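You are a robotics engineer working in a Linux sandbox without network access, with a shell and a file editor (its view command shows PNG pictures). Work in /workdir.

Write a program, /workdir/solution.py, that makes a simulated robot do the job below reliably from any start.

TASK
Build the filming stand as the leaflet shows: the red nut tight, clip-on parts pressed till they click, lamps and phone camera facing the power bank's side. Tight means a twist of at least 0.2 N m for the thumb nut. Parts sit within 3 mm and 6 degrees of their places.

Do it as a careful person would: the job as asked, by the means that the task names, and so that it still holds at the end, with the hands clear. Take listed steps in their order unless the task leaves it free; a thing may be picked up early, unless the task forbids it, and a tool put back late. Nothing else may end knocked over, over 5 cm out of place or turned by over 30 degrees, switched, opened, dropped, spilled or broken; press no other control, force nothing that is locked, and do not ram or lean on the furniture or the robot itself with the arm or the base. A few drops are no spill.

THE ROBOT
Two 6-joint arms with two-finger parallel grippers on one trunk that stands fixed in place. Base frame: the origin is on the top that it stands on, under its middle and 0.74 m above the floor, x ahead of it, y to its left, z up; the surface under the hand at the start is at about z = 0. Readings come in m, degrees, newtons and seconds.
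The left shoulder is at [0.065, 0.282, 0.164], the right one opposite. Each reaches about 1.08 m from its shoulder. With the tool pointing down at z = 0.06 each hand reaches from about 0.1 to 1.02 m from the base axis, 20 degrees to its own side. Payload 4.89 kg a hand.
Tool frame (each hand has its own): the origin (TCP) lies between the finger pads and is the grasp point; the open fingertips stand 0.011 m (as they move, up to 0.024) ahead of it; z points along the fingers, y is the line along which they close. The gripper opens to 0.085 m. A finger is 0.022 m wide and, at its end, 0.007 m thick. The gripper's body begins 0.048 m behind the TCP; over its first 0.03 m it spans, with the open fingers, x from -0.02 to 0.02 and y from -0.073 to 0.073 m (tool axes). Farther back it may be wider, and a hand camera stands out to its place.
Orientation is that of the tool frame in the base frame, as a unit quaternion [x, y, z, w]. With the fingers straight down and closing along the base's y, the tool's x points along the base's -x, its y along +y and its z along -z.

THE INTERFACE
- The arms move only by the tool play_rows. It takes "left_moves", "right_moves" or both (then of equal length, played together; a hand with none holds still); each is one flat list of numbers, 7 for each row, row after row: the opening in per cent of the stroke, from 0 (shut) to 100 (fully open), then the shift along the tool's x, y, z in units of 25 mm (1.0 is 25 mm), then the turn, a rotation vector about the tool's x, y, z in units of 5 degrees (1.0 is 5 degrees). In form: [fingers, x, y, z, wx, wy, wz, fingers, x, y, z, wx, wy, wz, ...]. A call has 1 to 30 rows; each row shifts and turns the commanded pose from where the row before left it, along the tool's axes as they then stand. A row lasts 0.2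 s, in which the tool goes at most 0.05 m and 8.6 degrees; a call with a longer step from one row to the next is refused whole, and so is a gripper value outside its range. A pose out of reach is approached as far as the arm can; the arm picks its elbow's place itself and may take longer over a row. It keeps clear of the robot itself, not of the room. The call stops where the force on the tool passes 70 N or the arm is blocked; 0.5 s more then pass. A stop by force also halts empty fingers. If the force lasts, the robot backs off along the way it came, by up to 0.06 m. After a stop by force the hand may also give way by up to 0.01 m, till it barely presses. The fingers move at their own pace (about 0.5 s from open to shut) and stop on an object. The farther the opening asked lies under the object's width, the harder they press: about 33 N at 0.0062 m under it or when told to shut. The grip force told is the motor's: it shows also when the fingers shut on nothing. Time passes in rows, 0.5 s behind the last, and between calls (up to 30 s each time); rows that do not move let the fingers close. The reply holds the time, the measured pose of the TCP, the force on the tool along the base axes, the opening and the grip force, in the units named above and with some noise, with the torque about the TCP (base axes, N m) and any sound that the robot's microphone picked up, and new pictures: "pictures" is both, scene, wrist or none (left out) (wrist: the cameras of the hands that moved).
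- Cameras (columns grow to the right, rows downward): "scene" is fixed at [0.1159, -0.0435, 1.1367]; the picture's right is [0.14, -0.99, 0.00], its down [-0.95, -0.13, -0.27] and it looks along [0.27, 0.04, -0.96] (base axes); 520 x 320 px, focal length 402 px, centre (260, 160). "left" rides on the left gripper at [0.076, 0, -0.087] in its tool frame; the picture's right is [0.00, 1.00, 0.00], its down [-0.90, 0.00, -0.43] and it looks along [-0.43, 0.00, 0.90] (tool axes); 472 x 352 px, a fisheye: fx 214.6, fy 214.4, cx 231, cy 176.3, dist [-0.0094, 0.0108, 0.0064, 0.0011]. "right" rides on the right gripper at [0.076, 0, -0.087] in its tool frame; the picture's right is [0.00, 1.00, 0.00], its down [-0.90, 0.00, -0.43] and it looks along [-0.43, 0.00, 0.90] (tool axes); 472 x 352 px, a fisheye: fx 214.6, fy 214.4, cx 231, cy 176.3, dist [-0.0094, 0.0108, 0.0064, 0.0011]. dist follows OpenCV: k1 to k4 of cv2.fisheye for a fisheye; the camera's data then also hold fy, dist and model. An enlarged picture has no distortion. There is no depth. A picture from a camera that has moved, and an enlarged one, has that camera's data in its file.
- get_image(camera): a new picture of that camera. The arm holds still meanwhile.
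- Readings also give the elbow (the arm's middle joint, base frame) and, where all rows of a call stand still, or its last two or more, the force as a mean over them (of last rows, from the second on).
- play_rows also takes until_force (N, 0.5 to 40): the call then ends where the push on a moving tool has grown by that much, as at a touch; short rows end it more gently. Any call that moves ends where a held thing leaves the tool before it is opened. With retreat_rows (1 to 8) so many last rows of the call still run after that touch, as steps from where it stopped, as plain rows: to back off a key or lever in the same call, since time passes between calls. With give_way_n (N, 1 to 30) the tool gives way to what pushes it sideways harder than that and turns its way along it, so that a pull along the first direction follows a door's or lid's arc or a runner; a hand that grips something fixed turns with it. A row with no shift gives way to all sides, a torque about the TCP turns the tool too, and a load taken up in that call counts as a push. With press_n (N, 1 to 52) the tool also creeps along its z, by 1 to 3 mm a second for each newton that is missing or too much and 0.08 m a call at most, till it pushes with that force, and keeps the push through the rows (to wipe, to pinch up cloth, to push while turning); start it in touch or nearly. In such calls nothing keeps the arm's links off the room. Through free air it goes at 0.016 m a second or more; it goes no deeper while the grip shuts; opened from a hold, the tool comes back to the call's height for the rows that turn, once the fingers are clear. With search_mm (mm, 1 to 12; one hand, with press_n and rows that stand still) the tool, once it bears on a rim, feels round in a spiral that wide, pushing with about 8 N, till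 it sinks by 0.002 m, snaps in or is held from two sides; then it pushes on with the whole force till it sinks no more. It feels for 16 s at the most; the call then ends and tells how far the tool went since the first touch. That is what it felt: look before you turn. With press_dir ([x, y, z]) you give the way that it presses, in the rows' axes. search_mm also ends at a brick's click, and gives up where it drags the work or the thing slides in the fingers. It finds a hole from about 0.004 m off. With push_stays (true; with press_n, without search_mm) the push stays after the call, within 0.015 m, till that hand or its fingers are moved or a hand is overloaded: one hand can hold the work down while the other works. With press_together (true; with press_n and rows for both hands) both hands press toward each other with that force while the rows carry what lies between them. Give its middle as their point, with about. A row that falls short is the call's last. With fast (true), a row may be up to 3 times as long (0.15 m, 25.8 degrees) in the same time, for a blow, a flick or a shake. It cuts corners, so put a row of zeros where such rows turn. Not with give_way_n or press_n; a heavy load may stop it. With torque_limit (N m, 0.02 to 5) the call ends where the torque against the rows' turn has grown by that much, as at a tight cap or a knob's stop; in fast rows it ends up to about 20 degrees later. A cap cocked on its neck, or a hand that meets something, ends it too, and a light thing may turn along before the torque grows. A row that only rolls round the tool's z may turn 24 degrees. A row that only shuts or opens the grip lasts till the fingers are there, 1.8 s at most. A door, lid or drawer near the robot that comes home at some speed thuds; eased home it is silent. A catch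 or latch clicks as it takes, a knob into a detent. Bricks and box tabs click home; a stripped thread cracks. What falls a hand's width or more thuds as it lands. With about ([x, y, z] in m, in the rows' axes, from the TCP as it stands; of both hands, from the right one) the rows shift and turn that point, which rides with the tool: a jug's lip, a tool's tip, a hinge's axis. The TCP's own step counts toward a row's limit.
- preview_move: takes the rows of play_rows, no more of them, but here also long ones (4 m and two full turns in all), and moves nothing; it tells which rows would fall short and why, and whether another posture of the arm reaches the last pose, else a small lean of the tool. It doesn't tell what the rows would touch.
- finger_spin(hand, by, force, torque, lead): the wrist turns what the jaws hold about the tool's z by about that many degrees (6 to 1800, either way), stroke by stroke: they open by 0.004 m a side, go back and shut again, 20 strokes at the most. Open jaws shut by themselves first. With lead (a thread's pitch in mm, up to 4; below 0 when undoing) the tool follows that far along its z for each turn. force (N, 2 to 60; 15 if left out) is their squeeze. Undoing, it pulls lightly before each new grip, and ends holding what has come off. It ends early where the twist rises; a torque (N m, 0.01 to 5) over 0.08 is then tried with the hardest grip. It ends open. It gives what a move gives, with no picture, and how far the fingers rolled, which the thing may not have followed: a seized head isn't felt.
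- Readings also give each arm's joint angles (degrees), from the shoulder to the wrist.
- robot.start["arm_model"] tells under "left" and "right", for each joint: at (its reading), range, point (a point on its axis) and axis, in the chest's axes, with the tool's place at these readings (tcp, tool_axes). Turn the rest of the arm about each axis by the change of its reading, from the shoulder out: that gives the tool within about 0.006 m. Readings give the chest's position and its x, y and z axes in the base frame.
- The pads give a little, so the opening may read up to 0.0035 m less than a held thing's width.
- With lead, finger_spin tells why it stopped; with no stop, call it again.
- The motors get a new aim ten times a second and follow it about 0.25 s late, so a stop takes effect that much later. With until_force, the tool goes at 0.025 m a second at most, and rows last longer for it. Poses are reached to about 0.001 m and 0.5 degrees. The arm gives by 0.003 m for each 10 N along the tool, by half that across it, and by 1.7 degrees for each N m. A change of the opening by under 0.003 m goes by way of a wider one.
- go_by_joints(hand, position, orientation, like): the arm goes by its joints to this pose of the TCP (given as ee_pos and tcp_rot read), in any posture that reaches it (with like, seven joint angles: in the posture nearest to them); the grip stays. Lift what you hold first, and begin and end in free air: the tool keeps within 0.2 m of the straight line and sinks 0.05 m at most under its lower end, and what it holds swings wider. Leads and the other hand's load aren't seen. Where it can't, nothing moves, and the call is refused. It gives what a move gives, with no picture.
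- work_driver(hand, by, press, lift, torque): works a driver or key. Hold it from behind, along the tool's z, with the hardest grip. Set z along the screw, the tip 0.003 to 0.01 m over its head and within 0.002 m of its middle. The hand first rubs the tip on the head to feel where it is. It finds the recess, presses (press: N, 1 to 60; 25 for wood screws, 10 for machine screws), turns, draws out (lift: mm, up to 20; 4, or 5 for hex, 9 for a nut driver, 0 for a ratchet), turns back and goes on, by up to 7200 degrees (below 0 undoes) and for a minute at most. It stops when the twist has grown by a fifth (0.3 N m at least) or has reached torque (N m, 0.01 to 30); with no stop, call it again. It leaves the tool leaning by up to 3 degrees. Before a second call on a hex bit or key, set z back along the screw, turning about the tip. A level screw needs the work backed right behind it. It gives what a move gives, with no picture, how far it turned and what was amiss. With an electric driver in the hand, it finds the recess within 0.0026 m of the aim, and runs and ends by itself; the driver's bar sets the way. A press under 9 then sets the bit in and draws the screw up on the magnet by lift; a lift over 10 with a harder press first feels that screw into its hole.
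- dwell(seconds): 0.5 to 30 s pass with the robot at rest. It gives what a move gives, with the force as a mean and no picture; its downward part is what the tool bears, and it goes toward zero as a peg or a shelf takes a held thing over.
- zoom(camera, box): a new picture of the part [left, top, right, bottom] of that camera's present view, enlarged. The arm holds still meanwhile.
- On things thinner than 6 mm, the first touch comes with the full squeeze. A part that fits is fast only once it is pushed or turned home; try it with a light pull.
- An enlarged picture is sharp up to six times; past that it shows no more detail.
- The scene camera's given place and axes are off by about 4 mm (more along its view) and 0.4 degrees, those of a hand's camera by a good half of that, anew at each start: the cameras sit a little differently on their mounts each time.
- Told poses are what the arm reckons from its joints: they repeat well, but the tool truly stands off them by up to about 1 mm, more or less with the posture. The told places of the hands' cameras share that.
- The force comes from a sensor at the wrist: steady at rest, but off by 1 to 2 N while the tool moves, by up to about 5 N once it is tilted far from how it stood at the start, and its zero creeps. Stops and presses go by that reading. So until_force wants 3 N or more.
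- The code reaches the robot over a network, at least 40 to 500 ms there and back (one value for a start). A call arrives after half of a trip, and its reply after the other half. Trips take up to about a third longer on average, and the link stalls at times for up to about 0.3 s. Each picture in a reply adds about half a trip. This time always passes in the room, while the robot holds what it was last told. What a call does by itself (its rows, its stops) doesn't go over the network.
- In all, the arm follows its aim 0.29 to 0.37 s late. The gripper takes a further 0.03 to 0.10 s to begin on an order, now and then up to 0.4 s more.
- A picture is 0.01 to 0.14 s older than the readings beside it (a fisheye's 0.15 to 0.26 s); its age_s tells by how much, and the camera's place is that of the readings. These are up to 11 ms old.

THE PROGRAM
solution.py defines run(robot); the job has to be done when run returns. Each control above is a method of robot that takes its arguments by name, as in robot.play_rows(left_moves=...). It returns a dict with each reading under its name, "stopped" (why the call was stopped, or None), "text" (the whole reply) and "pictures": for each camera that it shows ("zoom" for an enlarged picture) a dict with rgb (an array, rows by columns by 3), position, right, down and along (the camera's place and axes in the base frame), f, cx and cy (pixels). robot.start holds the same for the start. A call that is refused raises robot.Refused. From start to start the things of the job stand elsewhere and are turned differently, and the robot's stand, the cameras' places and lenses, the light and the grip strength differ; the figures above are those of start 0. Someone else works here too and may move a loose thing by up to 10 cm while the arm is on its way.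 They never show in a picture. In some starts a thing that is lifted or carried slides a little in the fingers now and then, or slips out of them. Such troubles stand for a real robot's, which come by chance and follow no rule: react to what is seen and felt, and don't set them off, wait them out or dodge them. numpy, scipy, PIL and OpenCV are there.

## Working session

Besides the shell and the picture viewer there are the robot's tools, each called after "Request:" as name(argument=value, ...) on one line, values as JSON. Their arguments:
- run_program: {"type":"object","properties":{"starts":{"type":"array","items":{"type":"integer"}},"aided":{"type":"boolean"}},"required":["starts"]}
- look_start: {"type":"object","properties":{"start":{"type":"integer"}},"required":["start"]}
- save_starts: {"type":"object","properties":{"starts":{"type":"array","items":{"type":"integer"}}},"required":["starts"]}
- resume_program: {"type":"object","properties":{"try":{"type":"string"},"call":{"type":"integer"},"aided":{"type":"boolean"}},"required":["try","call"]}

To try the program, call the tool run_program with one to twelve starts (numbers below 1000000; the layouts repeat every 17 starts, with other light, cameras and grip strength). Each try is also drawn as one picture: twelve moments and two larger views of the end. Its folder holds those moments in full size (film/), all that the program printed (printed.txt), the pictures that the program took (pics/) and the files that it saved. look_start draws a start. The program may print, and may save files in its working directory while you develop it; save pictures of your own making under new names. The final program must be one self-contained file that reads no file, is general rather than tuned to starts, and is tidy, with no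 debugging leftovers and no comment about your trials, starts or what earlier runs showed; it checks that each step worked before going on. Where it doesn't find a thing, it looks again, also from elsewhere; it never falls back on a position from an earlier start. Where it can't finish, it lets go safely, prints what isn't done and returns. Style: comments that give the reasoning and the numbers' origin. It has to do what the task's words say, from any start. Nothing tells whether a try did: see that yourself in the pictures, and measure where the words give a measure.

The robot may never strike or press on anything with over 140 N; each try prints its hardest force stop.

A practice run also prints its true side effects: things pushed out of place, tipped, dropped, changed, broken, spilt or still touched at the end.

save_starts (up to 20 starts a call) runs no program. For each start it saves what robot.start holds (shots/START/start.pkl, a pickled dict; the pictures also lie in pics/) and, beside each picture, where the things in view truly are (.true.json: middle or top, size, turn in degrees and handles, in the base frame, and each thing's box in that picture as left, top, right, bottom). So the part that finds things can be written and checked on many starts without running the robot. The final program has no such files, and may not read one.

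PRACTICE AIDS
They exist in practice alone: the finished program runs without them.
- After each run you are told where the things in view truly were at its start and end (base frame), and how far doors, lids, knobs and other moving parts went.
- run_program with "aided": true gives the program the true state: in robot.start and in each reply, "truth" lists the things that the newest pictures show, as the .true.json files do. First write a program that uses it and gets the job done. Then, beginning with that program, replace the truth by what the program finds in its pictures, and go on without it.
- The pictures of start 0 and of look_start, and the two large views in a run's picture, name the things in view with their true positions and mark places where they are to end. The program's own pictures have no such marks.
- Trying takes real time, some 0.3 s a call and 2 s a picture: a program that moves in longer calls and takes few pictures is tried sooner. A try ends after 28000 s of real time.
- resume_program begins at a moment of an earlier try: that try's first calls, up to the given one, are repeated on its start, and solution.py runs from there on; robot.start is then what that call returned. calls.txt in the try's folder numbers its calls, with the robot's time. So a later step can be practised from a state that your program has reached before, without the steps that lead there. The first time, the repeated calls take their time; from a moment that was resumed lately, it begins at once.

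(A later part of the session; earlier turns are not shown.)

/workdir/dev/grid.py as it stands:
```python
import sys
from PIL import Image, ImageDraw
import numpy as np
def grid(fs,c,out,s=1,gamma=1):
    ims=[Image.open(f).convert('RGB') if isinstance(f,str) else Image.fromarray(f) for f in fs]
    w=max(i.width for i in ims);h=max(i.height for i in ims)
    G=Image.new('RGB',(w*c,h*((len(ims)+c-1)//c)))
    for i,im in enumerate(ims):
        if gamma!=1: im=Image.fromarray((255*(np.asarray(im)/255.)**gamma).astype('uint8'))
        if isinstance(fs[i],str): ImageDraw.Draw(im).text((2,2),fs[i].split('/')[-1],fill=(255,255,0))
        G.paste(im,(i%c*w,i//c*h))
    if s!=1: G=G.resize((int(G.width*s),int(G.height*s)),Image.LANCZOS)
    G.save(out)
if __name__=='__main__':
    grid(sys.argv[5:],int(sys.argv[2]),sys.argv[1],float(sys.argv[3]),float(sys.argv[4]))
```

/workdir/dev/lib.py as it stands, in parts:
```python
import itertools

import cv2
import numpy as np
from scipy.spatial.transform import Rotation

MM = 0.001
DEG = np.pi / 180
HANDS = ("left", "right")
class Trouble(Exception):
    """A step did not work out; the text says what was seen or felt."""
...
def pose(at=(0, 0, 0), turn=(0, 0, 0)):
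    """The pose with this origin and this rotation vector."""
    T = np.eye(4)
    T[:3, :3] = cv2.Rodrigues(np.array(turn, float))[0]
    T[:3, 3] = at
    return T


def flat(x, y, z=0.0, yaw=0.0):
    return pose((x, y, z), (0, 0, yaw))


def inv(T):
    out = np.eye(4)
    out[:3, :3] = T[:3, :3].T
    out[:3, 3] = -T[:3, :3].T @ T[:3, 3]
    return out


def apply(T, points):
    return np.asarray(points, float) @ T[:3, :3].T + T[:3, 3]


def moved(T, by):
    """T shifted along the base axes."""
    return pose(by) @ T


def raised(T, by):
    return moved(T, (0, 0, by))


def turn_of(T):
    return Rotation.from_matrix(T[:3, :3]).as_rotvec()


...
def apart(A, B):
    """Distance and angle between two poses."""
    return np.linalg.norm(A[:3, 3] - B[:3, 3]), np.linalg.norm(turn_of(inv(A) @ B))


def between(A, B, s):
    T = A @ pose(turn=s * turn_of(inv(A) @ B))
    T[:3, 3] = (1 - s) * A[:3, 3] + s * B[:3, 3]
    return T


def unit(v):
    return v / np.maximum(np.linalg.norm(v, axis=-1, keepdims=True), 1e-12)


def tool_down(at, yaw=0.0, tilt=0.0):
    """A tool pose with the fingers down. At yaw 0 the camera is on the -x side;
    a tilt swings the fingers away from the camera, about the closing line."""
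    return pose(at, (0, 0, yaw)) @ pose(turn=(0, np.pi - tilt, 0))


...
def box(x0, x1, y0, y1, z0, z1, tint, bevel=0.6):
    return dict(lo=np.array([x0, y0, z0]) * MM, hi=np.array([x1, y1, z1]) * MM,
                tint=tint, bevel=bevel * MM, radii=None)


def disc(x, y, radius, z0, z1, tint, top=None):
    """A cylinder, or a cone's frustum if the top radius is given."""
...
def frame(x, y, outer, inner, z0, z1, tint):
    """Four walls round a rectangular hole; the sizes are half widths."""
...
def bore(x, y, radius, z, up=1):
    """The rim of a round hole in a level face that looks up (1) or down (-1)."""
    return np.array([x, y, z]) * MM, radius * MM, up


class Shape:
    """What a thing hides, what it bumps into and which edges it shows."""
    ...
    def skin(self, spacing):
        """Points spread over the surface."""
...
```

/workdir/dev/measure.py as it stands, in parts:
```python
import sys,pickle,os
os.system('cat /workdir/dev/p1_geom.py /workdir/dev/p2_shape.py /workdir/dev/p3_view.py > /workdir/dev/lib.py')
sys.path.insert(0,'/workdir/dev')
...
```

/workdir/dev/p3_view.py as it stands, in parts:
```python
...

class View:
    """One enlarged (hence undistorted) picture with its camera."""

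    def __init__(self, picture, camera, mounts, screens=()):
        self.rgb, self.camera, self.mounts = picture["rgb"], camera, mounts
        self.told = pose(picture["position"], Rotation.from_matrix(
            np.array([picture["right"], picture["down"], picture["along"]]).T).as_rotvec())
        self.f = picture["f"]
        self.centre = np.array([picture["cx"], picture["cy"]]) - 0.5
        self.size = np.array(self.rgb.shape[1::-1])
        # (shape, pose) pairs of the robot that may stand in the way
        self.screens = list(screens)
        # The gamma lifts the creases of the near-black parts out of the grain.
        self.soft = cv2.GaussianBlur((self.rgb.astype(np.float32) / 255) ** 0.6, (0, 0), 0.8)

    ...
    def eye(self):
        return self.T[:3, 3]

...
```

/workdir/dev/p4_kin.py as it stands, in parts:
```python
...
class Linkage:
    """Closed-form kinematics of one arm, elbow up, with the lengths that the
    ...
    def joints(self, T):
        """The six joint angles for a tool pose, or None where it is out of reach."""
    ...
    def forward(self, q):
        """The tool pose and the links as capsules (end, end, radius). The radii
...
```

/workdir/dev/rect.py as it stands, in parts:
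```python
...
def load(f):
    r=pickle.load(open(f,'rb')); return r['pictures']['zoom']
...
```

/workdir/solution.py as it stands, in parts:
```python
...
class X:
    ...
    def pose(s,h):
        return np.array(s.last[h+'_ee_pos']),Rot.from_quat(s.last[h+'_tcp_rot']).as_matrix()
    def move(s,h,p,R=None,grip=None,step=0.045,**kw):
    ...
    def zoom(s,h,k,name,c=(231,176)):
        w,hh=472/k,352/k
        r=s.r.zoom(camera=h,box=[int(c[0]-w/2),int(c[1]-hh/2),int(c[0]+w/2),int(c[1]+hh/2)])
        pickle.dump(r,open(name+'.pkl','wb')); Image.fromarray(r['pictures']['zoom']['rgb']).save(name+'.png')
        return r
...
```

```bash
cd /workdir
cat > dev/p5_parts.py <<'EOF'
# ----------------------------------------------------------------------------
# The kit. Sizes are in mm, measured in close-ups of the parts. Each part's frame
# has z up from its underside and its front (the power bank's side) towards -y.
# ----------------------------------------------------------------------------

def both_sides(x0, x1, *rest):
    return [box(-x1, -x0, *rest), box(x0, x1, *rest)]


SHAPES = {
    "foot": Shape([box(-85, 85, -68, 68, 0, 16, "dark", 1.0)]
                  + frame(0, 30, (16.7, 16.7), (10.6, 10.6), 16, 40, "dark")
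                  + frame(0, -36, (51, 27), (47.1, 23.2), 16, 23, "dark"), spacing=2.5),
    "power bank": Shape([box(-46, 46, -22, 22, 0, 22, "yellow", 2.0)]),
    "column": Shape([box(-10, 10, -10, 10, 0, 102, "metal"), box(-18, 18, -18, 18, 102, 106, "metal"),
                     box(-7, 7, -7, 7, 106, 113, "metal", 1.2), disc(0, 0, 3.9, 113, 127, "metal")]),
    "bar": Shape(both_sides(7.3, 150, -28, 28, 0, 8, "dark", 0.4)
                 + [box(-7.3, 7.3, -28, 6.7, 0, 8, "dark", 0.4), box(-7.3, 7.3, 21.3, 28, 0, 8, "dark", 0.4),
                    box(-20, 20, -20, -14, 8, 18, "metal", 1.2), disc(60, 15, 4, 8, 19, "metal")]
                 + both_sides(114, 130, -2, 6, 8, 18, "metal", 1.2), spacing=2.0),
    "nut": Shape([disc(0, 0, 13.3, 0, 10.6, "red")], [bore(0, 0, 4.1, 10.6), bore(0, 0, 4.1, 0, -1)], 1.0),
    "cradle": Shape([box(-36, 36, -10, 10, 0, 15, "dark"), box(-36, 36, -10, -4.3, 15, 31, "dark"),
                     box(-36, 36, 4.3, 10, 15, 31, "dark")]),
    "microphone": Shape([disc(0, 0, 12.8, 0, 12.6, "dark"), disc(0, 0, 7.85, 12.6, 56, "metal"),
                         disc(0, 0, 7.95, 56, 73, "dark"), disc(0, 0, 7.95, 73, 75, "dark", 6)], spacing=1.2),
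    "lamp": Shape([box(-17, 17, -13, 13, 0, 12, "dark"), box(-27, 27, -13, 13, 12, 66, "dark"),
                   box(-27, 27, -20.6, -13, 12, 16.5, "dark")]
                  + both_sides(23.7, 27, -17.2, -13, 16.5, 60.3, "dark")
                  + both_sides(19.1, 27, -20.6, -17.2, 16.5, 60.3, "dark")),
    "windshield": Shape([disc(0, 0, 15.9, 0, 28.5, "green"), disc(0, 0, 15.9, 28.5, 35, "green", 13.3),
                         disc(0, 0, 13.3, 35, 40, "green", 6.5)], [bore(0, 0, 9, 0, -1)], 1.2),
    "blue filter": Shape([box(-23, 23, -1.5, 1.5, 0, 68, "blue", 0.5)]),
    "orange filter": Shape([box(-23, 23, -1.5, 1.5, 0, 68, "orange", 0.5)]),
    "phone": Shape([box(-68, 68, -4, 4, 0, 66, "purple", 1.5)]),
    "block": Shape([box(-120, 120, -50, 50, 0, 10, "wood")]
                   + frame(-35, 29, (75, 11), (68.7, 4.8), 10, 26, "wood")
                   + frame(-79.5, -31, (30.5, 8), (24, 2.3), 10, 26, "wood")
                   + frame(2.5, -31, (30.5, 8), (24, 2.3), 10, 26, "wood")
                   + frame(91.5, 0, (19, 19), (11, 11), 10, 28, "wood"), spacing=3.0),
    "bar rest": Shape(both_sides(84, 96, -35, 35, 0, 12, "wood") + [box(-84, 84, -6, 6, 0, 6, "wood")], spacing=2.0),
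    "leaflet": Shape([box(-210, 210, 0, 322, -3, 0, "paper")], spacing=5.0),
}

# The robot's middle post with its plate, and the pole that leans back from it
POST = [(Shape([disc(0, 0, 48, 0, 90, "dark"), box(-115, 75, -28, 28, 88, 112, "dark")]), np.eye(4)),
        (Shape([disc(0, 0, 18, 0, 950, "dark")]), pose((-0.004, 0, 0.1), (0, -13.2 * DEG, 0)))]

STROKE = 0.085


def fingertip(opening):
    """How far the fingertips stand ahead of the TCP: 11 mm when open, more as
    the 57.5 mm links, 37 mm out and 44 mm forward when open, swing in."""
    out = 0.037 - (STROKE - opening) / 2
    return 0.011 + np.sqrt(0.0575 ** 2 - out ** 2) - 0.044


@functools.cache
def gripper(width):
    """The gripper at an opening in whole mm (tool frame, from pictures by the
    other hand): its shape, and points on it to test for collisions."""
    y, tip = width / 2, fingertip(width * MM) / MM
    finger = [(11, y, y + 7.5, tip - 37.5, tip), (8, y + 7.5, y + 13.5, tip - 38, tip - 6),
              (15, y + 1, y + 22, tip - 52, tip - 37.5), (12, y + 18, y + 33, tip - 60, tip - 42),
              (12, (y + 18 + 52) / 2, (y + 33 + 69) / 2, -72, tip - 56), (12, 42, 69, -92, -64),
              (20, (y + 7) / 2, max(y + 10, 21), -66, tip - 50)]
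    fingers = [box(-x, x, *sorted((way * a, way * b)), z0, z1, "dark")
               for x, a, b, z0, z1 in finger for way in (-1, 1)]
    body = [box(-20, 20, -24, 24, -66, -48, "dark"), box(-20, 20, -42, 42, -97, -66, "dark"),
            disc(0, 0, 38, -165, -95, "dark"), box(-56, -30, -15, 15, -123, -82, "dark")]
    camera = [box(38, 70, -5, 5, -126, -100, "dark"), box(62, 100, -15, 15, -118, -82, "dark")]
    points = np.vstack([Shape(fingers[:4]).skin(0.005), Shape(fingers[4:] + body + camera).skin(0.014)])
    return Shape(fingers + body), points


class Thing:
    """Something on the table. T is where it was last seen or put (None if unknown)."""

    def __init__(self, name):
        self.name = name
        self.kind = "lamp" if name.endswith("lamp") else name
        self.shape = SHAPES[self.kind]
        self.skin = self.shape.skin(0.006)
        self.T = None
        self.mounted = False


EOF
cat > dev/p6_arm.py <<'EOF'
# ----------------------------------------------------------------------------
# Moving one arm
# ----------------------------------------------------------------------------

class Dropped(Trouble):
    """The held part has left the fingers."""


class Arm:
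    """One arm: its readings, what it holds, and its moves."""

    def __init__(self, robot, hand):
        self.robot, self.hand = robot, hand
        self.linkage = Linkage(robot.start, hand)
        self.read(robot.start)
        self.aim = self.T      # the commanded pose, as far as it is known
        self.order = STROKE    # the commanded opening
        self.load = None       # the Thing in the fingers
        self.hold = None       # its pose in the tool frame
        self.width = 0.0       # the opening at which it was gripped

    def read(self, reply):
        self.reply = reply
        self.T = pose(reply[self.hand + "_ee_pos"],
                      Rotation.from_quat(reply[self.hand + "_tcp_rot"]).as_rotvec())
        self.opening = reply[self.hand + "_opening"]
        self.force = np.array(reply[self.hand + "_wrist_force"])

    def rows(self, poses):
        """Rows that lead from the commanded pose through these poses."""
        rows, at = [], self.aim
        for T in poses:
            step = inv(at) @ T
            rows.append([100 * self.order / STROKE, *step[:3, 3] / 0.025, *turn_of(step) / (5 * DEG)])
            at = T
        return rows

    def play(self, rows, **options):
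        moves = {self.hand + "_moves": [float(v) for row in rows for v in row]}
        self.read(self.robot.play_rows(**moves, **options))
        self.check_load()
        return self.reply

    def check_load(self):
        # Fingers that were told to shut go on shutting once the part is gone.
        gone = "left the" in (self.reply["stopped"] or "")
        if self.load and (gone or self.opening < 0.4 * self.width):
            raise Dropped(f"the {self.load.name} slipped out of the fingers")

    def follow(self, poses, step=0.04, settle=2, **options):
        """Go through the poses along straight lines. Still rows at the end let the
        arm, which lags by 0.3 s, come to rest. Returns why it stopped, if it did."""
        path, at = [], self.aim
        for T in poses:
            distance, angle = apart(at, T)
            count = max(1, int(np.ceil(max(distance / step, angle / (8 * DEG)))))
            path += [between(at, T, k / count) for k in range(1, count + 1)]
            at = T
        far = apart(self.aim, at)[0] > 0.02 or len(path) > 5
        path += [at] * settle
        while path:
            # The arm lags, so a call that ends in mid-path would leave a wrong reading.
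            stopped = self.play(self.rows(path[:30]), **options)["stopped"]
            self.aim, path = path[:30][-1], path[30:]
            if stopped:
                self.aim = self.T
                return stopped
        if far:
            self.aim = self.T
        return None

    def go(self, poses, step=0.04, settle=2):
        """A move through free air, which has to arrive."""
        stopped = self.follow(poses, step, settle)
        distance, angle = apart(self.T, poses[-1])
        if stopped or distance > 0.008 or angle > 4 * DEG:
            self.aim = self.T
            raise Trouble(f"the {self.hand} arm fell short by {distance / MM:.0f} mm ({stopped})")

    def home_in(self, goal, point, tolerance):
        """Bring a point of the tool frame over its place at the goal. The joints
        stick on steps under 1 mm, so each correction goes by way of a small hop."""
        self.go([goal], step=0.01, settle=1)
        for _ in range(6):
            error = apply(goal, point) - apply(self.T, point)
            if np.hypot(*error[:2]) < tolerance:
                return
            target = moved(self.aim, 0.6 * error)
            self.follow([moved(target, (0.0015, 0.0015, 0.003)), target], settle=2)

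    def set_fingers(self, opening):
        self.order = float(np.clip(opening, 0, STROKE))
        self.play(self.rows([self.aim]))

    def reaches(self, poses):
        """Whether the robot itself sees no hindrance on a path (30 rows at most)."""
        picks = np.unique(np.linspace(0, len(poses) - 1, 30).round().astype(int))
        moves = [float(v) for row in self.rows([poses[k] for k in picks]) for v in row]
        return "fall short" not in self.robot.preview_move(**{self.hand + "_moves": moves})["text"]


# ----------------------------------------------------------------------------
# Keeping clear: of the things, the table, the post and the other arm
# ----------------------------------------------------------------------------

LINK_GAP = 0.008    # kept round the links, whose outline is known to about 5 mm
TRAVEL_GAP = 0.018  # kept round the gripper and its load in transit, where corners are cut
# How many balls stand for each link: base, shoulder, upper arm, elbow, forearm, three of the wrist
BALLS = (4, 4, 12, 4, 13, 6, 5, 5)
LINK_OF_BALL = np.repeat(np.arange(len(BALLS)), BALLS)
SHARE_OF_BALL = np.concatenate([np.linspace(0, 1, n) for n in BALLS])[:, None]


def ball_gap(a, b):
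    """The least gap between two sets of balls (rows of x, y, z, radius)."""
    return (cdist(a[:, :3], b[:, :3]) - a[:, 3:] - b[:, 3]).min()


class Posture:
    """An arm with its tool at a pose: balls along the links, and points on the
    gripper and on its load. q is None where the pose is out of reach."""

    def __init__(self, arm, T, opening, load=None, hold=None, q=None):
        self.T = T
        self.q = arm.linkage.joints(T) if q is None else q
        if self.q is None:
            return
        _, ends, radii = arm.linkage.forward(self.q)
        ends = ends[LINK_OF_BALL]
        self.links = np.column_stack([ends[:, 0] + SHARE_OF_BALL * (ends[:, 1] - ends[:, 0]), radii[LINK_OF_BALL]])
        self.hand = apply(T, gripper(round(opening / MM))[1])
        self.cargo = apply(T @ hold, load.skin) if load else np.zeros((0, 3))
        points = np.vstack([self.hand[::7], self.cargo[::7]])
        self.tool = np.column_stack([points, np.full(len(points), 0.006)])
        self.balls = np.vstack([self.links, self.tool])


def shape_gap(shape, T, points, radii=0.0, within=0.05):
    """The least gap between a shape and points or balls; no more than 'within' is told."""
    local = apply(inv(T), points)
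    radii = np.broadcast_to(radii, len(points))
    near = (np.abs(local - shape.centre) - (shape.high - shape.centre)).max(1) - radii < within
    return min(within, (shape.distance(local[near]) - radii[near]).min()) if near.any() else within


class Room:
    """Both arms and all things, and ways for an arm to go between them."""

    def __init__(self, robot):
        self.robot = robot
        self.arms = {hand: Arm(robot, hand) for hand in HANDS}
        self.things = {name: Thing(name) for name in NAMES}

    def other(self, arm):
        return self.arms["left" if arm.hand == "right" else "right"]

    def standing(self, *skip):
        """(shape, pose) of each thing whose place is known, but for the held and these."""
        away = list(skip) + [arm.load for arm in self.arms.values()]
        return [(t.shape, t.T) for t in self.things.values() if t.T is not None and t not in away]

    def posture(self, arm, T=None):
        """The arm as it stands, or with its tool at T."""
        q = np.delete(arm.reply[arm.hand + "_joint angles"], 2) * DEG if T is None else None
        opening = arm.width if arm.load else max(arm.opening, arm.order)
        return Posture(arm, arm.T if T is None else T, opening, arm.load, arm.hold, q)

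    def gap(self, arm, posture, things, cargo=True):
        """The gap round the gripper (and its load, if that counts); negative where
        it or a link would touch anything but the other arm's moving links."""
        if posture.q is None:
            return -1.0
        links = posture.links
        moving, wrist = links[LINK_OF_BALL > 0], links[LINK_OF_BALL > 4]
        base = self.other(arm).linkage.base
        other_base = np.array([[base[0], base[1], z, 0.066] for z in (0, 0.06, 0.12, 0.18)])
        fixed = np.vstack([links[LINK_OF_BALL < 3], other_base])
        # The wall stands behind the leaflet, and other furniture beyond the table's ends.
        reach = posture.balls
        if (min(ball_gap(np.vstack([wrist, posture.tool]), fixed), (moving[:, 2] - moving[:, 3]).min()) < LINK_GAP
                or ball_gap(posture.tool, links[LINK_OF_BALL == 4]) < 0
                or (reach[:, 0] + reach[:, 3]).max() > 0.76 or (abs(reach[:, 1]) + reach[:, 3]).max() > 0.78):
            return -1.0
        points = np.vstack([posture.hand, posture.cargo]) if cargo else posture.hand
        least = min(0.05, points[:, 2].min())
        for shape, T in things + POST:
            to = apply(T, shape.centre)
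            if (np.linalg.norm(moving[:, :3] - to, axis=1) - moving[:, 3]).min() < shape.reach + LINK_GAP:
                if shape_gap(shape, T, moving[:, :3], moving[:, 3], LINK_GAP) < LINK_GAP:
                    return -1.0
            if np.linalg.norm(to - posture.T[:3, 3]) < shape.reach + 0.25:
                least = min(least, shape_gap(shape, T, points, within=least))
                if least <= 0:
                    return -1.0
        return least

    def sweep(self, arm, start, end):
        """Poses from start to end with the joints turning evenly, which keeps them
        within their ranges and bows the path round the arm's base."""
        a, b = arm.linkage.joints(start), arm.linkage.joints(end)
        if a is None or b is None:
            return None
        count = int(max(apart(start, end)[0] / 0.03, np.abs(b - a).max() / (7 * DEG))) + 1
        poses = []
        for s in np.linspace(0, 1, count + 1):
            T = arm.linkage.forward(a + s * (b - a))[0]
            T[2, 3] = (1 - s) * start[2, 3] + s * end[2, 3]
            poses.append(T)
        return poses

    def routes(self, arm, goal):
        """Clear paths to the goal, the lowest first: up, across and down, either
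        directly or by way of the open space before the arm."""
        start, things = arm.T, self.standing()
        low = min(start[2, 3], goal[2, 3])

        def upright(T, height):
            return [raised(T, dz) for dz in np.linspace(0, max(height - T[2, 3], 0), 6)[1:]]

        def clear(poses, need):
            return all(self.gap(arm, self.posture(arm, T), things) >= need for T in poses)

        for roundabout, height in itertools.product((False, True), np.arange(low, 0.56, 0.03)):
            up, down = upright(start, height), upright(goal, height)[::-1] + [goal]
            stops = [up[-1], down[0]]
            if roundabout:
                q = arm.linkage.joints(up[-1])
                if q is None:
                    continue
                stops.insert(1, self.pose_by_base(arm, 20 * DEG, 0.36, height, q[5]))
            legs = [self.sweep(arm, a, b) for a, b in zip(stops, stops[1:])]
            if None in legs:
                continue
            across = sum(legs, [])
            if clear(across[::2] + across[-1:], TRAVEL_GAP) and clear(up + down, 0.5 * MM):
                # A repeated pose is a still row, which keeps the corner from being cut.
                yield up[-1:] * 2 + across[1:] + down[:1] + [goal], up + across + down

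    @staticmethod
    def pose_by_base(arm, swing, out, height, roll):
        """The tool pointing down, with the arm swung inwards and its wrist rolled so far."""
        link = arm.linkage
        local = apply(flat(0, 0, 0, swing), (out, link.offset, 0)) * link.mirror
        return tool_down((*(link.base + local)[:2], height), (swing - roll) * link.mirror[1])

    def parks(self, arm, balls, things):
        """Poses at which the arm is out of the way of these balls, outermost first."""
        roll = np.clip(arm.reply[arm.hand + "_joint angles"][6], -160, 160) * DEG
        for height, out, swing in itertools.product((0.45, 0.62), (0.4, 0.26), (-20, 0, -45, 20, 45, 70)):
            T = self.pose_by_base(arm, swing * DEG, out, height, roll)
            posture = self.posture(arm, T)
            if self.gap(arm, posture, things) > TRAVEL_GAP and ball_gap(posture.balls, balls) > 0.025:
                yield T

    def make_way(self, arm, postures):
        """Park the other arm if it is in the way of these postures; False if it can't be."""
        other, balls = self.other(arm), np.vstack([p.balls for p in postures])
        if ball_gap(self.posture(other).balls, balls) > 0.025:
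            return True
        here = self.posture(arm).balls
        for park in self.parks(other, balls, self.standing()):
            for path, checked in itertools.islice(self.routes(other, park), 1):
                if all(ball_gap(self.posture(other, T).balls, here) > 0.02 for T in checked):
                    other.go(path)
                    return True
        return False

    def travel(self, arm, goal, then=()):
        """Take the tool to the goal. 'then' holds the poses that come after it,
        for which the other arm has to make way as well."""
        for path, checked in itertools.islice(self.routes(arm, goal), 0, None, 2):
            postures = [self.posture(arm, T) for T in checked[::2] + [goal] + list(then)]
            if self.make_way(arm, [p for p in postures if p.q is not None]) and arm.reaches(path + list(then)):
                arm.go(path, step=0.035 if arm.load else 0.045)
                return
        raise Trouble(f"the {arm.hand} arm finds no clear way to {np.round(goal[:3, 3], 2)}")


EOF
python3 - <<'EOF'
import re
s=open('/workdir/dev/p1_geom.py').read()
s=s.replace("import itertools\n","import functools\nimport itertools\n").replace("from scipy.spatial.transform","from scipy.spatial.distance import cdist\nfrom scipy.spatial.transform")
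open('/workdir/dev/p1_geom.py','w').write(s)
s=open('/workdir/dev/p5_parts.py').read()
s=s.replace("# The robot's middle post",'''# Left and right are as the leaflet shows them, from the power bank's side.
NAMES = [name for name in SHAPES if name != "lamp"] + ["left lamp", "right lamp"]

# The robot's middle post''')
open('/workdir/dev/p5_parts.py','w').write(s)
EOF
cat > dev/p7_eyes.py <<'EOF'
# ----------------------------------------------------------------------------
# Taking pictures
# ----------------------------------------------------------------------------

class Eyes:
    """The three cameras. mounts holds each one's true pose in its told frame."""

    def __init__(self, room):
        self.room, self.robot = room, room.robot
        pictures = self.robot.start["pictures"]
        self.lenses = pictures
        self.mounts = {camera: np.eye(4) for camera in pictures}
        self.in_tool = {hand: inv(arm.T) @ camera_pose(pictures[hand]) for hand, arm in room.arms.items()}

    def screens(self):
        """The robot's own parts, as shapes that may hide something."""
        screens = list(POST)
        for arm in self.room.arms.values():
            screens.append((gripper(round(min(arm.opening, STROKE) / MM))[0], arm.T))
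            _, ends, radii = arm.linkage.forward(self.room.posture(arm).q)
            for (a, b), radius in zip(ends, radii / MM + 4):
                z = unit(b - a)
                turn = unit(np.cross((0, 0, 1), z) + (1e-9, 0, 0)) * np.arccos(np.clip(z[2], -1, 1))
                length = np.linalg.norm(b - a) / MM
                # The last link ends at the gripper; its end must not swallow the hand's camera.
                beyond = 0 if np.linalg.norm(b - arm.T[:3, 3]) < 0.16 else radius
                screens.append((Shape([disc(0, 0, radius, -radius, length + beyond, "dark")]), pose(a, turn)))
        return screens

    def take(self, camera, window):
        picture = self.robot.zoom(camera=camera, box=[int(round(v)) for v in window])["pictures"]["zoom"]
        return View(picture, camera, self.mounts, self.screens())

    def raw_pixels(self, camera, points):
        """Where points lie in a camera's whole picture; the hands' fisheyes are
        equidistant to within 1 per cent, which is enough to frame a part."""
        lens = self.lenses[camera]
        T = camera_pose(lens) if camera == "scene" else self.room.arms[camera].T @ self.in_tool[camera]
        local = apply(inv(T), points)
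        off = np.hypot(local[:, :1], local[:, 1:2])
        radius = off / local[:, 2:] if camera == "scene" else np.arctan2(off, local[:, 2:])
        return unit(local[:, :2]) * radius * lens["f"] + (lens["cx"], lens["cy"])

    def close_up(self, camera, points, border=6):
        """An enlarged picture that frames the points."""
        size = np.array(self.lenses[camera]["rgb"].shape[1::-1])
        pixels = self.raw_pixels(camera, np.asarray(points))
        low, high = np.clip(pixels.min(0) - border, 0, size), np.clip(pixels.max(0) + border, 0, size)
        # Past six times there is no more detail; past 50 degrees a flat picture is too stretched.
        half = np.clip((high - low) / 2, size.min() / 10, size / 2 if camera == "scene" else 130)
        middle = np.clip((low + high) / 2, half, size - half)
        return self.take(camera, [*(middle - half), *(middle + half)])


EOF
python3 - <<'EOF'
s=open('/workdir/dev/p3_view.py').read()
s=s.replace('''        self.told = pose(picture["position"], Rotation.from_matrix(
            np.array([picture["right"], picture["down"], picture["along"]]).T).as_rotvec())
''','''        self.told = camera_pose(picture)
''').replace('''class View:''','''def camera_pose(picture):
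    axes = np.array([picture["right"], picture["down"], picture["along"]]).T
    return pose(picture["position"], Rotation.from_matrix(axes).as_rotvec())


class View:''')
open('/workdir/dev/p3_view.py','w').write(s)
EOF
cat > dev/build.sh <<'EOF'
#!/bin/bash
# build.sh [extra.py]: lib.py = parts; solution.py = parts + extra
cd /workdir; cat dev/p[0-9]*.py > dev/lib.py; cat dev/lib.py "$@" > solution.py
EOF
chmod +x dev/build.sh
cat > dev/x_survey.py <<'EOF'
def run(robot):
    import pickle
    room=Room(robot); eyes=Eyes(room); out=[]
    def keep(v): out.append(dict(rgb=v.rgb,camera=v.camera,told=v.told,f=v.f,centre=v.centre,arms={h:a.reply for h,a in room.arms.items()}))
    def grid(x0,x1,y0,y1): return [(x,y,0.03) for x in np.linspace(x0,x1,3) for y in np.linspace(y0,y1,3)]
    for h,a in room.arms.items():
        s=1 if h=='left' else -1
        a.go([raised(a.T,0.40-a.T[2,3]),tool_down((0.48,s*0.30,0.46),0,-15*DEG)])
    for h,a in room.arms.items():
        s=1 if h=='left' else -1
        keep(eyes.take(h,[31,5,261,235])); keep(eyes.take(h,[201,5,431,235]))
    for g in (grid(.05,.75,0.0,.55),grid(.05,.75,-.55,0.0)): keep(eyes.close_up('scene',g))
    for h,a in room.arms.items():
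        s=1 if h=='left' else -1
        room.travel(a,tool_down((0.36,s*0.03,0.44),0,-15*DEG))
        keep(eyes.take(h,[31,5,261,235])); keep(eyes.take(h,[201,5,431,235]))
        room.travel(a,tool_down((0.48,s*0.30,0.46),0,-15*DEG))
    for o in out:
        for r in o['arms'].values(): r.pop('pictures',None)
    pickle.dump(out,open('survey.pkl','wb'))
EOF
dev/build.sh dev/x_survey.py; python3 -c "
import runpy,time; t=time.time(); g=runpy.run_path('solution.py'); print(time.time()-t, len(g['gripper'](40)[1]))"
```

```text
0.4401702880859375 1164
```

Request:
run_program(starts=[12], aided=true)

```text
start 12: the program ran to its end; ended at 23 s after 20 calls; force stops 0; side effects: none; picture: runs/009_start12/film.png
truly, at the start (base frame, m): cast foot middle [0.221, 0.056, 0.02], turned -174.0 degrees; power bank middle [0.184, 0.256, 0.011], turned 11.0 degrees; cross bar middle [0.505, -0.032, 0.02], turned -84.0 degrees; purple phone middle [0.396, 0.32, 0.043], turned -89.0 degrees; blue filter middle [0.335, 0.362, 0.044], turned -89.0 degrees; orange filter middle [0.336, 0.28, 0.044], turned -89.0 degrees; square column middle [0.161, 0.346, 0.064], turned -147.0 degrees; thumb nut middle [0.092, -0.06, 0.006], turned -56.0 degrees; phone cradle middle [0.382, 0.098, 0.016], turned 164.0 degrees; video lamp middle [0.493, -0.438, 0.033], turned 82.0 degrees; video lamp middle [0.193, -0.27, 0.033], turned 48.0 degrees; microphone middle [0.313, -0.235, 0.038], turned -151.0 degrees; foam windshield middle [0.158, -0.129, 0.02], turned 13.0 degrees; leaflet middle [0.669, -0.019, 0.133], turned -92.0 degrees; bar rest middle [0.462, -0.046, 0.006], turned -87.0 degrees; slotted block middle [0.366, 0.285, 0.014], turned -89.0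 degrees
truly, at the end (base frame, m): cast foot middle [0.221, 0.056, 0.02], turned -174.0 degrees; power bank middle [0.184, 0.256, 0.011], turned 11.0 degrees; cross bar middle [0.505, -0.032, 0.02], turned -84.0 degrees; purple phone middle [0.396, 0.32, 0.043], turned -89.0 degrees; blue filter middle [0.335, 0.362, 0.044], turned -89.0 degrees; orange filter middle [0.336, 0.28, 0.044], turned -89.0 degrees; square column middle [0.161, 0.346, 0.064], turned -147.0 degrees; thumb nut middle [0.092, -0.06, 0.006], turned -56.0 degrees; phone cradle middle [0.382, 0.098, 0.016], turned 164.0 degrees; video lamp middle [0.493, -0.438, 0.033], turned 82.0 degrees; video lamp middle [0.193, -0.27, 0.033], turned 48.0 degrees; microphone middle [0.313, -0.235, 0.038], turned -151.0 degrees; foam windshield middle [0.158, -0.129, 0.02], turned 13.0 degrees
```

```bash
cd /workdir
python3 -c "
import pickle,sys; sys.path.insert(0,'dev')
from grid import grid
o=pickle.load(open('runs/009_start12/survey.pkl','rb'))
print([(v['camera'],v['f'],v['centre']) for v in o])
grid([v['rgb'] for v in o],5,'/tmp/a.png',0.62)"
```

```text
[('left', 185.0, array([396.1, 396.1])), ('left', 185.0, array([ 74.6, 396.1])), ('right', 185.0, array([396.1, 396.1])), ('right', 185.0, array([ 74.6, 396.1])), ('scene', 454.2, array([361.7,  79.1])), ('scene', 467.4, array([208.5, 198.9])), ('left', 185.0, array([396.1, 396.1])), ('left', 185.0, array([ 74.6, 396.1])), ('right', 185.0, array([396.1, 396.1])), ('right', 185.0, array([ 74.6, 396.1]))]
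```

View /tmp/a.png

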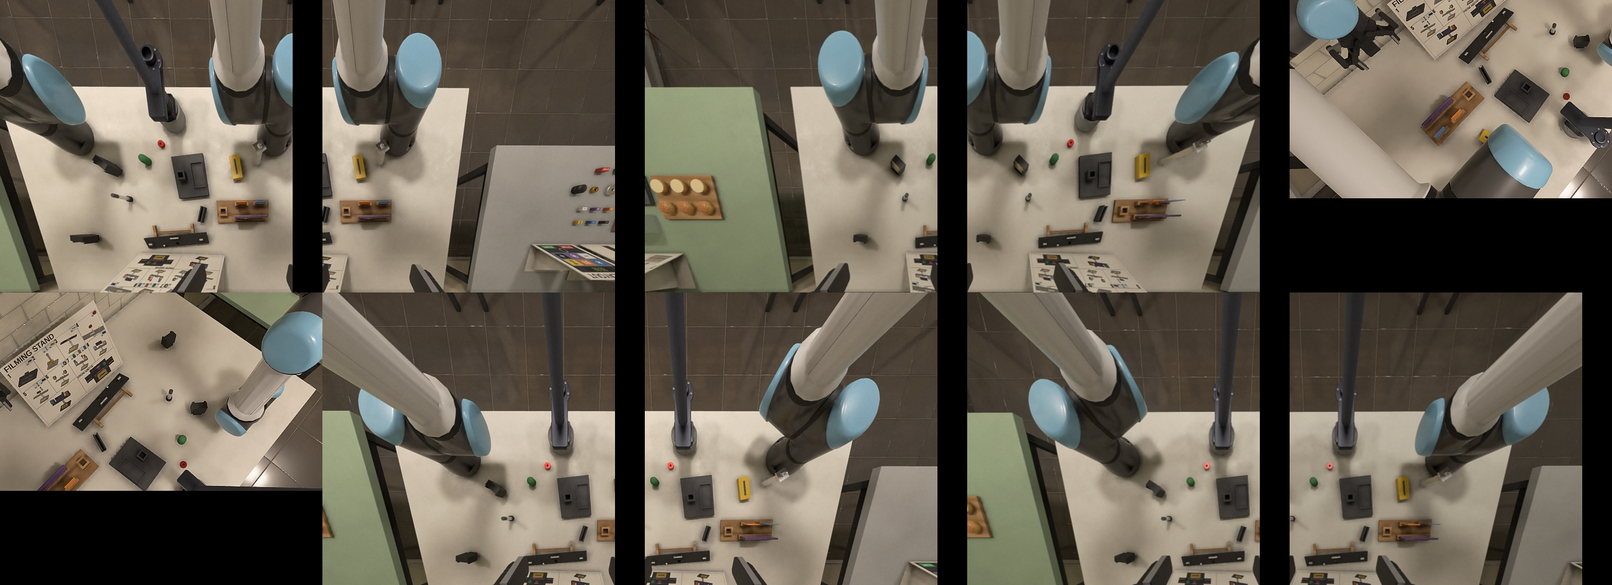

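```bash
cd /workdir && ls -la . dev runs && wc -l dev/*.py
```

```text
.:
total 80
drwxr-xr-x  7 agent agent  4096 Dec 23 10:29 .
drwxr-xr-x 22 root  root   4096 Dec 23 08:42 ..
drwxr-xr-x  2 agent agent  4096 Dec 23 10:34 dev
drwxr-xr-x  2 agent agent  4096 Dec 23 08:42 pics
drwxr-xr-x 10 agent agent  4096 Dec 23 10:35 runs
drwxr-xr-x 19 agent agent  4096 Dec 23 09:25 shots
-rw-r--r--  1 agent agent 47740 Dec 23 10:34 solution.py
drwxr-xr-x  3 agent agent  4096 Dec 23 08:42 start0

dev:
total 144
drwxr-xr-x 2 agent agent  4096 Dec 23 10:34 .
drwxr-xr-x 7 agent agent  4096 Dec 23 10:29 ..
-rwxr-xr-x 1 agent agent   159 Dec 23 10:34 build.sh
-rw-r--r-- 1 agent agent   472 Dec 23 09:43 dbg.py
-rw-r--r-- 1 agent agent  2006 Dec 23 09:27 explib.py
-rw-r--r-- 1 agent agent   768 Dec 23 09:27 grid.py
-rw-r--r-- 1 agent agent 46632 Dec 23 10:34 lib.py
-rw-r--r-- 1 agent agent  6774 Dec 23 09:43 measure.py
-rw-r--r-- 1 agent agent  2012 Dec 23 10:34 p1_geom.py
-rw-r--r-- 1 agent agent  7976 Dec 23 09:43 p2_shape.py
-rw-r--r-- 1 agent agent 10674 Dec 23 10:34 p3_view.py
-rw-r--r-- 1 agent agent  4094 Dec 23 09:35 p4_kin.py
-rw-r--r-- 1 agent agent  5299 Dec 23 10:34 p5_parts.py
-rw-r--r-- 1 agent agent 13602 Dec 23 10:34 p6_arm.py
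-rw-r--r-- 1 agent agent  2975 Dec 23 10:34 p7_eyes.py
-rw-r--r-- 1 agent agent  1014 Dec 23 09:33 rect.py
-rw-r--r-- 1 agent agent  1108 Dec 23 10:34 x_survey.py

runs:
total 40
drwxr-xr-x 10 agent agent 4096 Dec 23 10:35 .
drwxr-xr-x  7 agent agent 4096 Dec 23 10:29 ..
drwxr-xr-x  4 agent agent 4096 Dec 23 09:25 002_start0
drwxr-xr-x  4 agent agent 4096 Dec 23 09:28 003_start0
drwxr-xr-x  4 agent agent 4096 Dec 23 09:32 004_start0
drwxr-xr-x  4 agent agent 4096 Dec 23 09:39 005_start3
drwxr-xr-x  4 agent agent 4096 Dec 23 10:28 006_start0
drwxr-xr-x  4 agent agent 4096 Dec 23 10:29 007_start7
drwxr-xr-x  4 agent agent 4096 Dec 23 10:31 008_start7
drwxr-xr-x  4 agent agent 4096 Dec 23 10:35 009_start12
    11 dev/dbg.py
    42 dev/explib.py
    15 dev/grid.py
   960 dev/lib.py
    94 dev/measure.py
    87 dev/p1_geom.py
   158 dev/p2_shape.py
   216 dev/p3_view.py
    77 dev/p4_kin.py
    90 dev/p5_parts.py
   278 dev/p6_arm.py
    54 dev/p7_eyes.py
    19 dev/rect.py
    20 dev/x_survey.py
  2121 total
```

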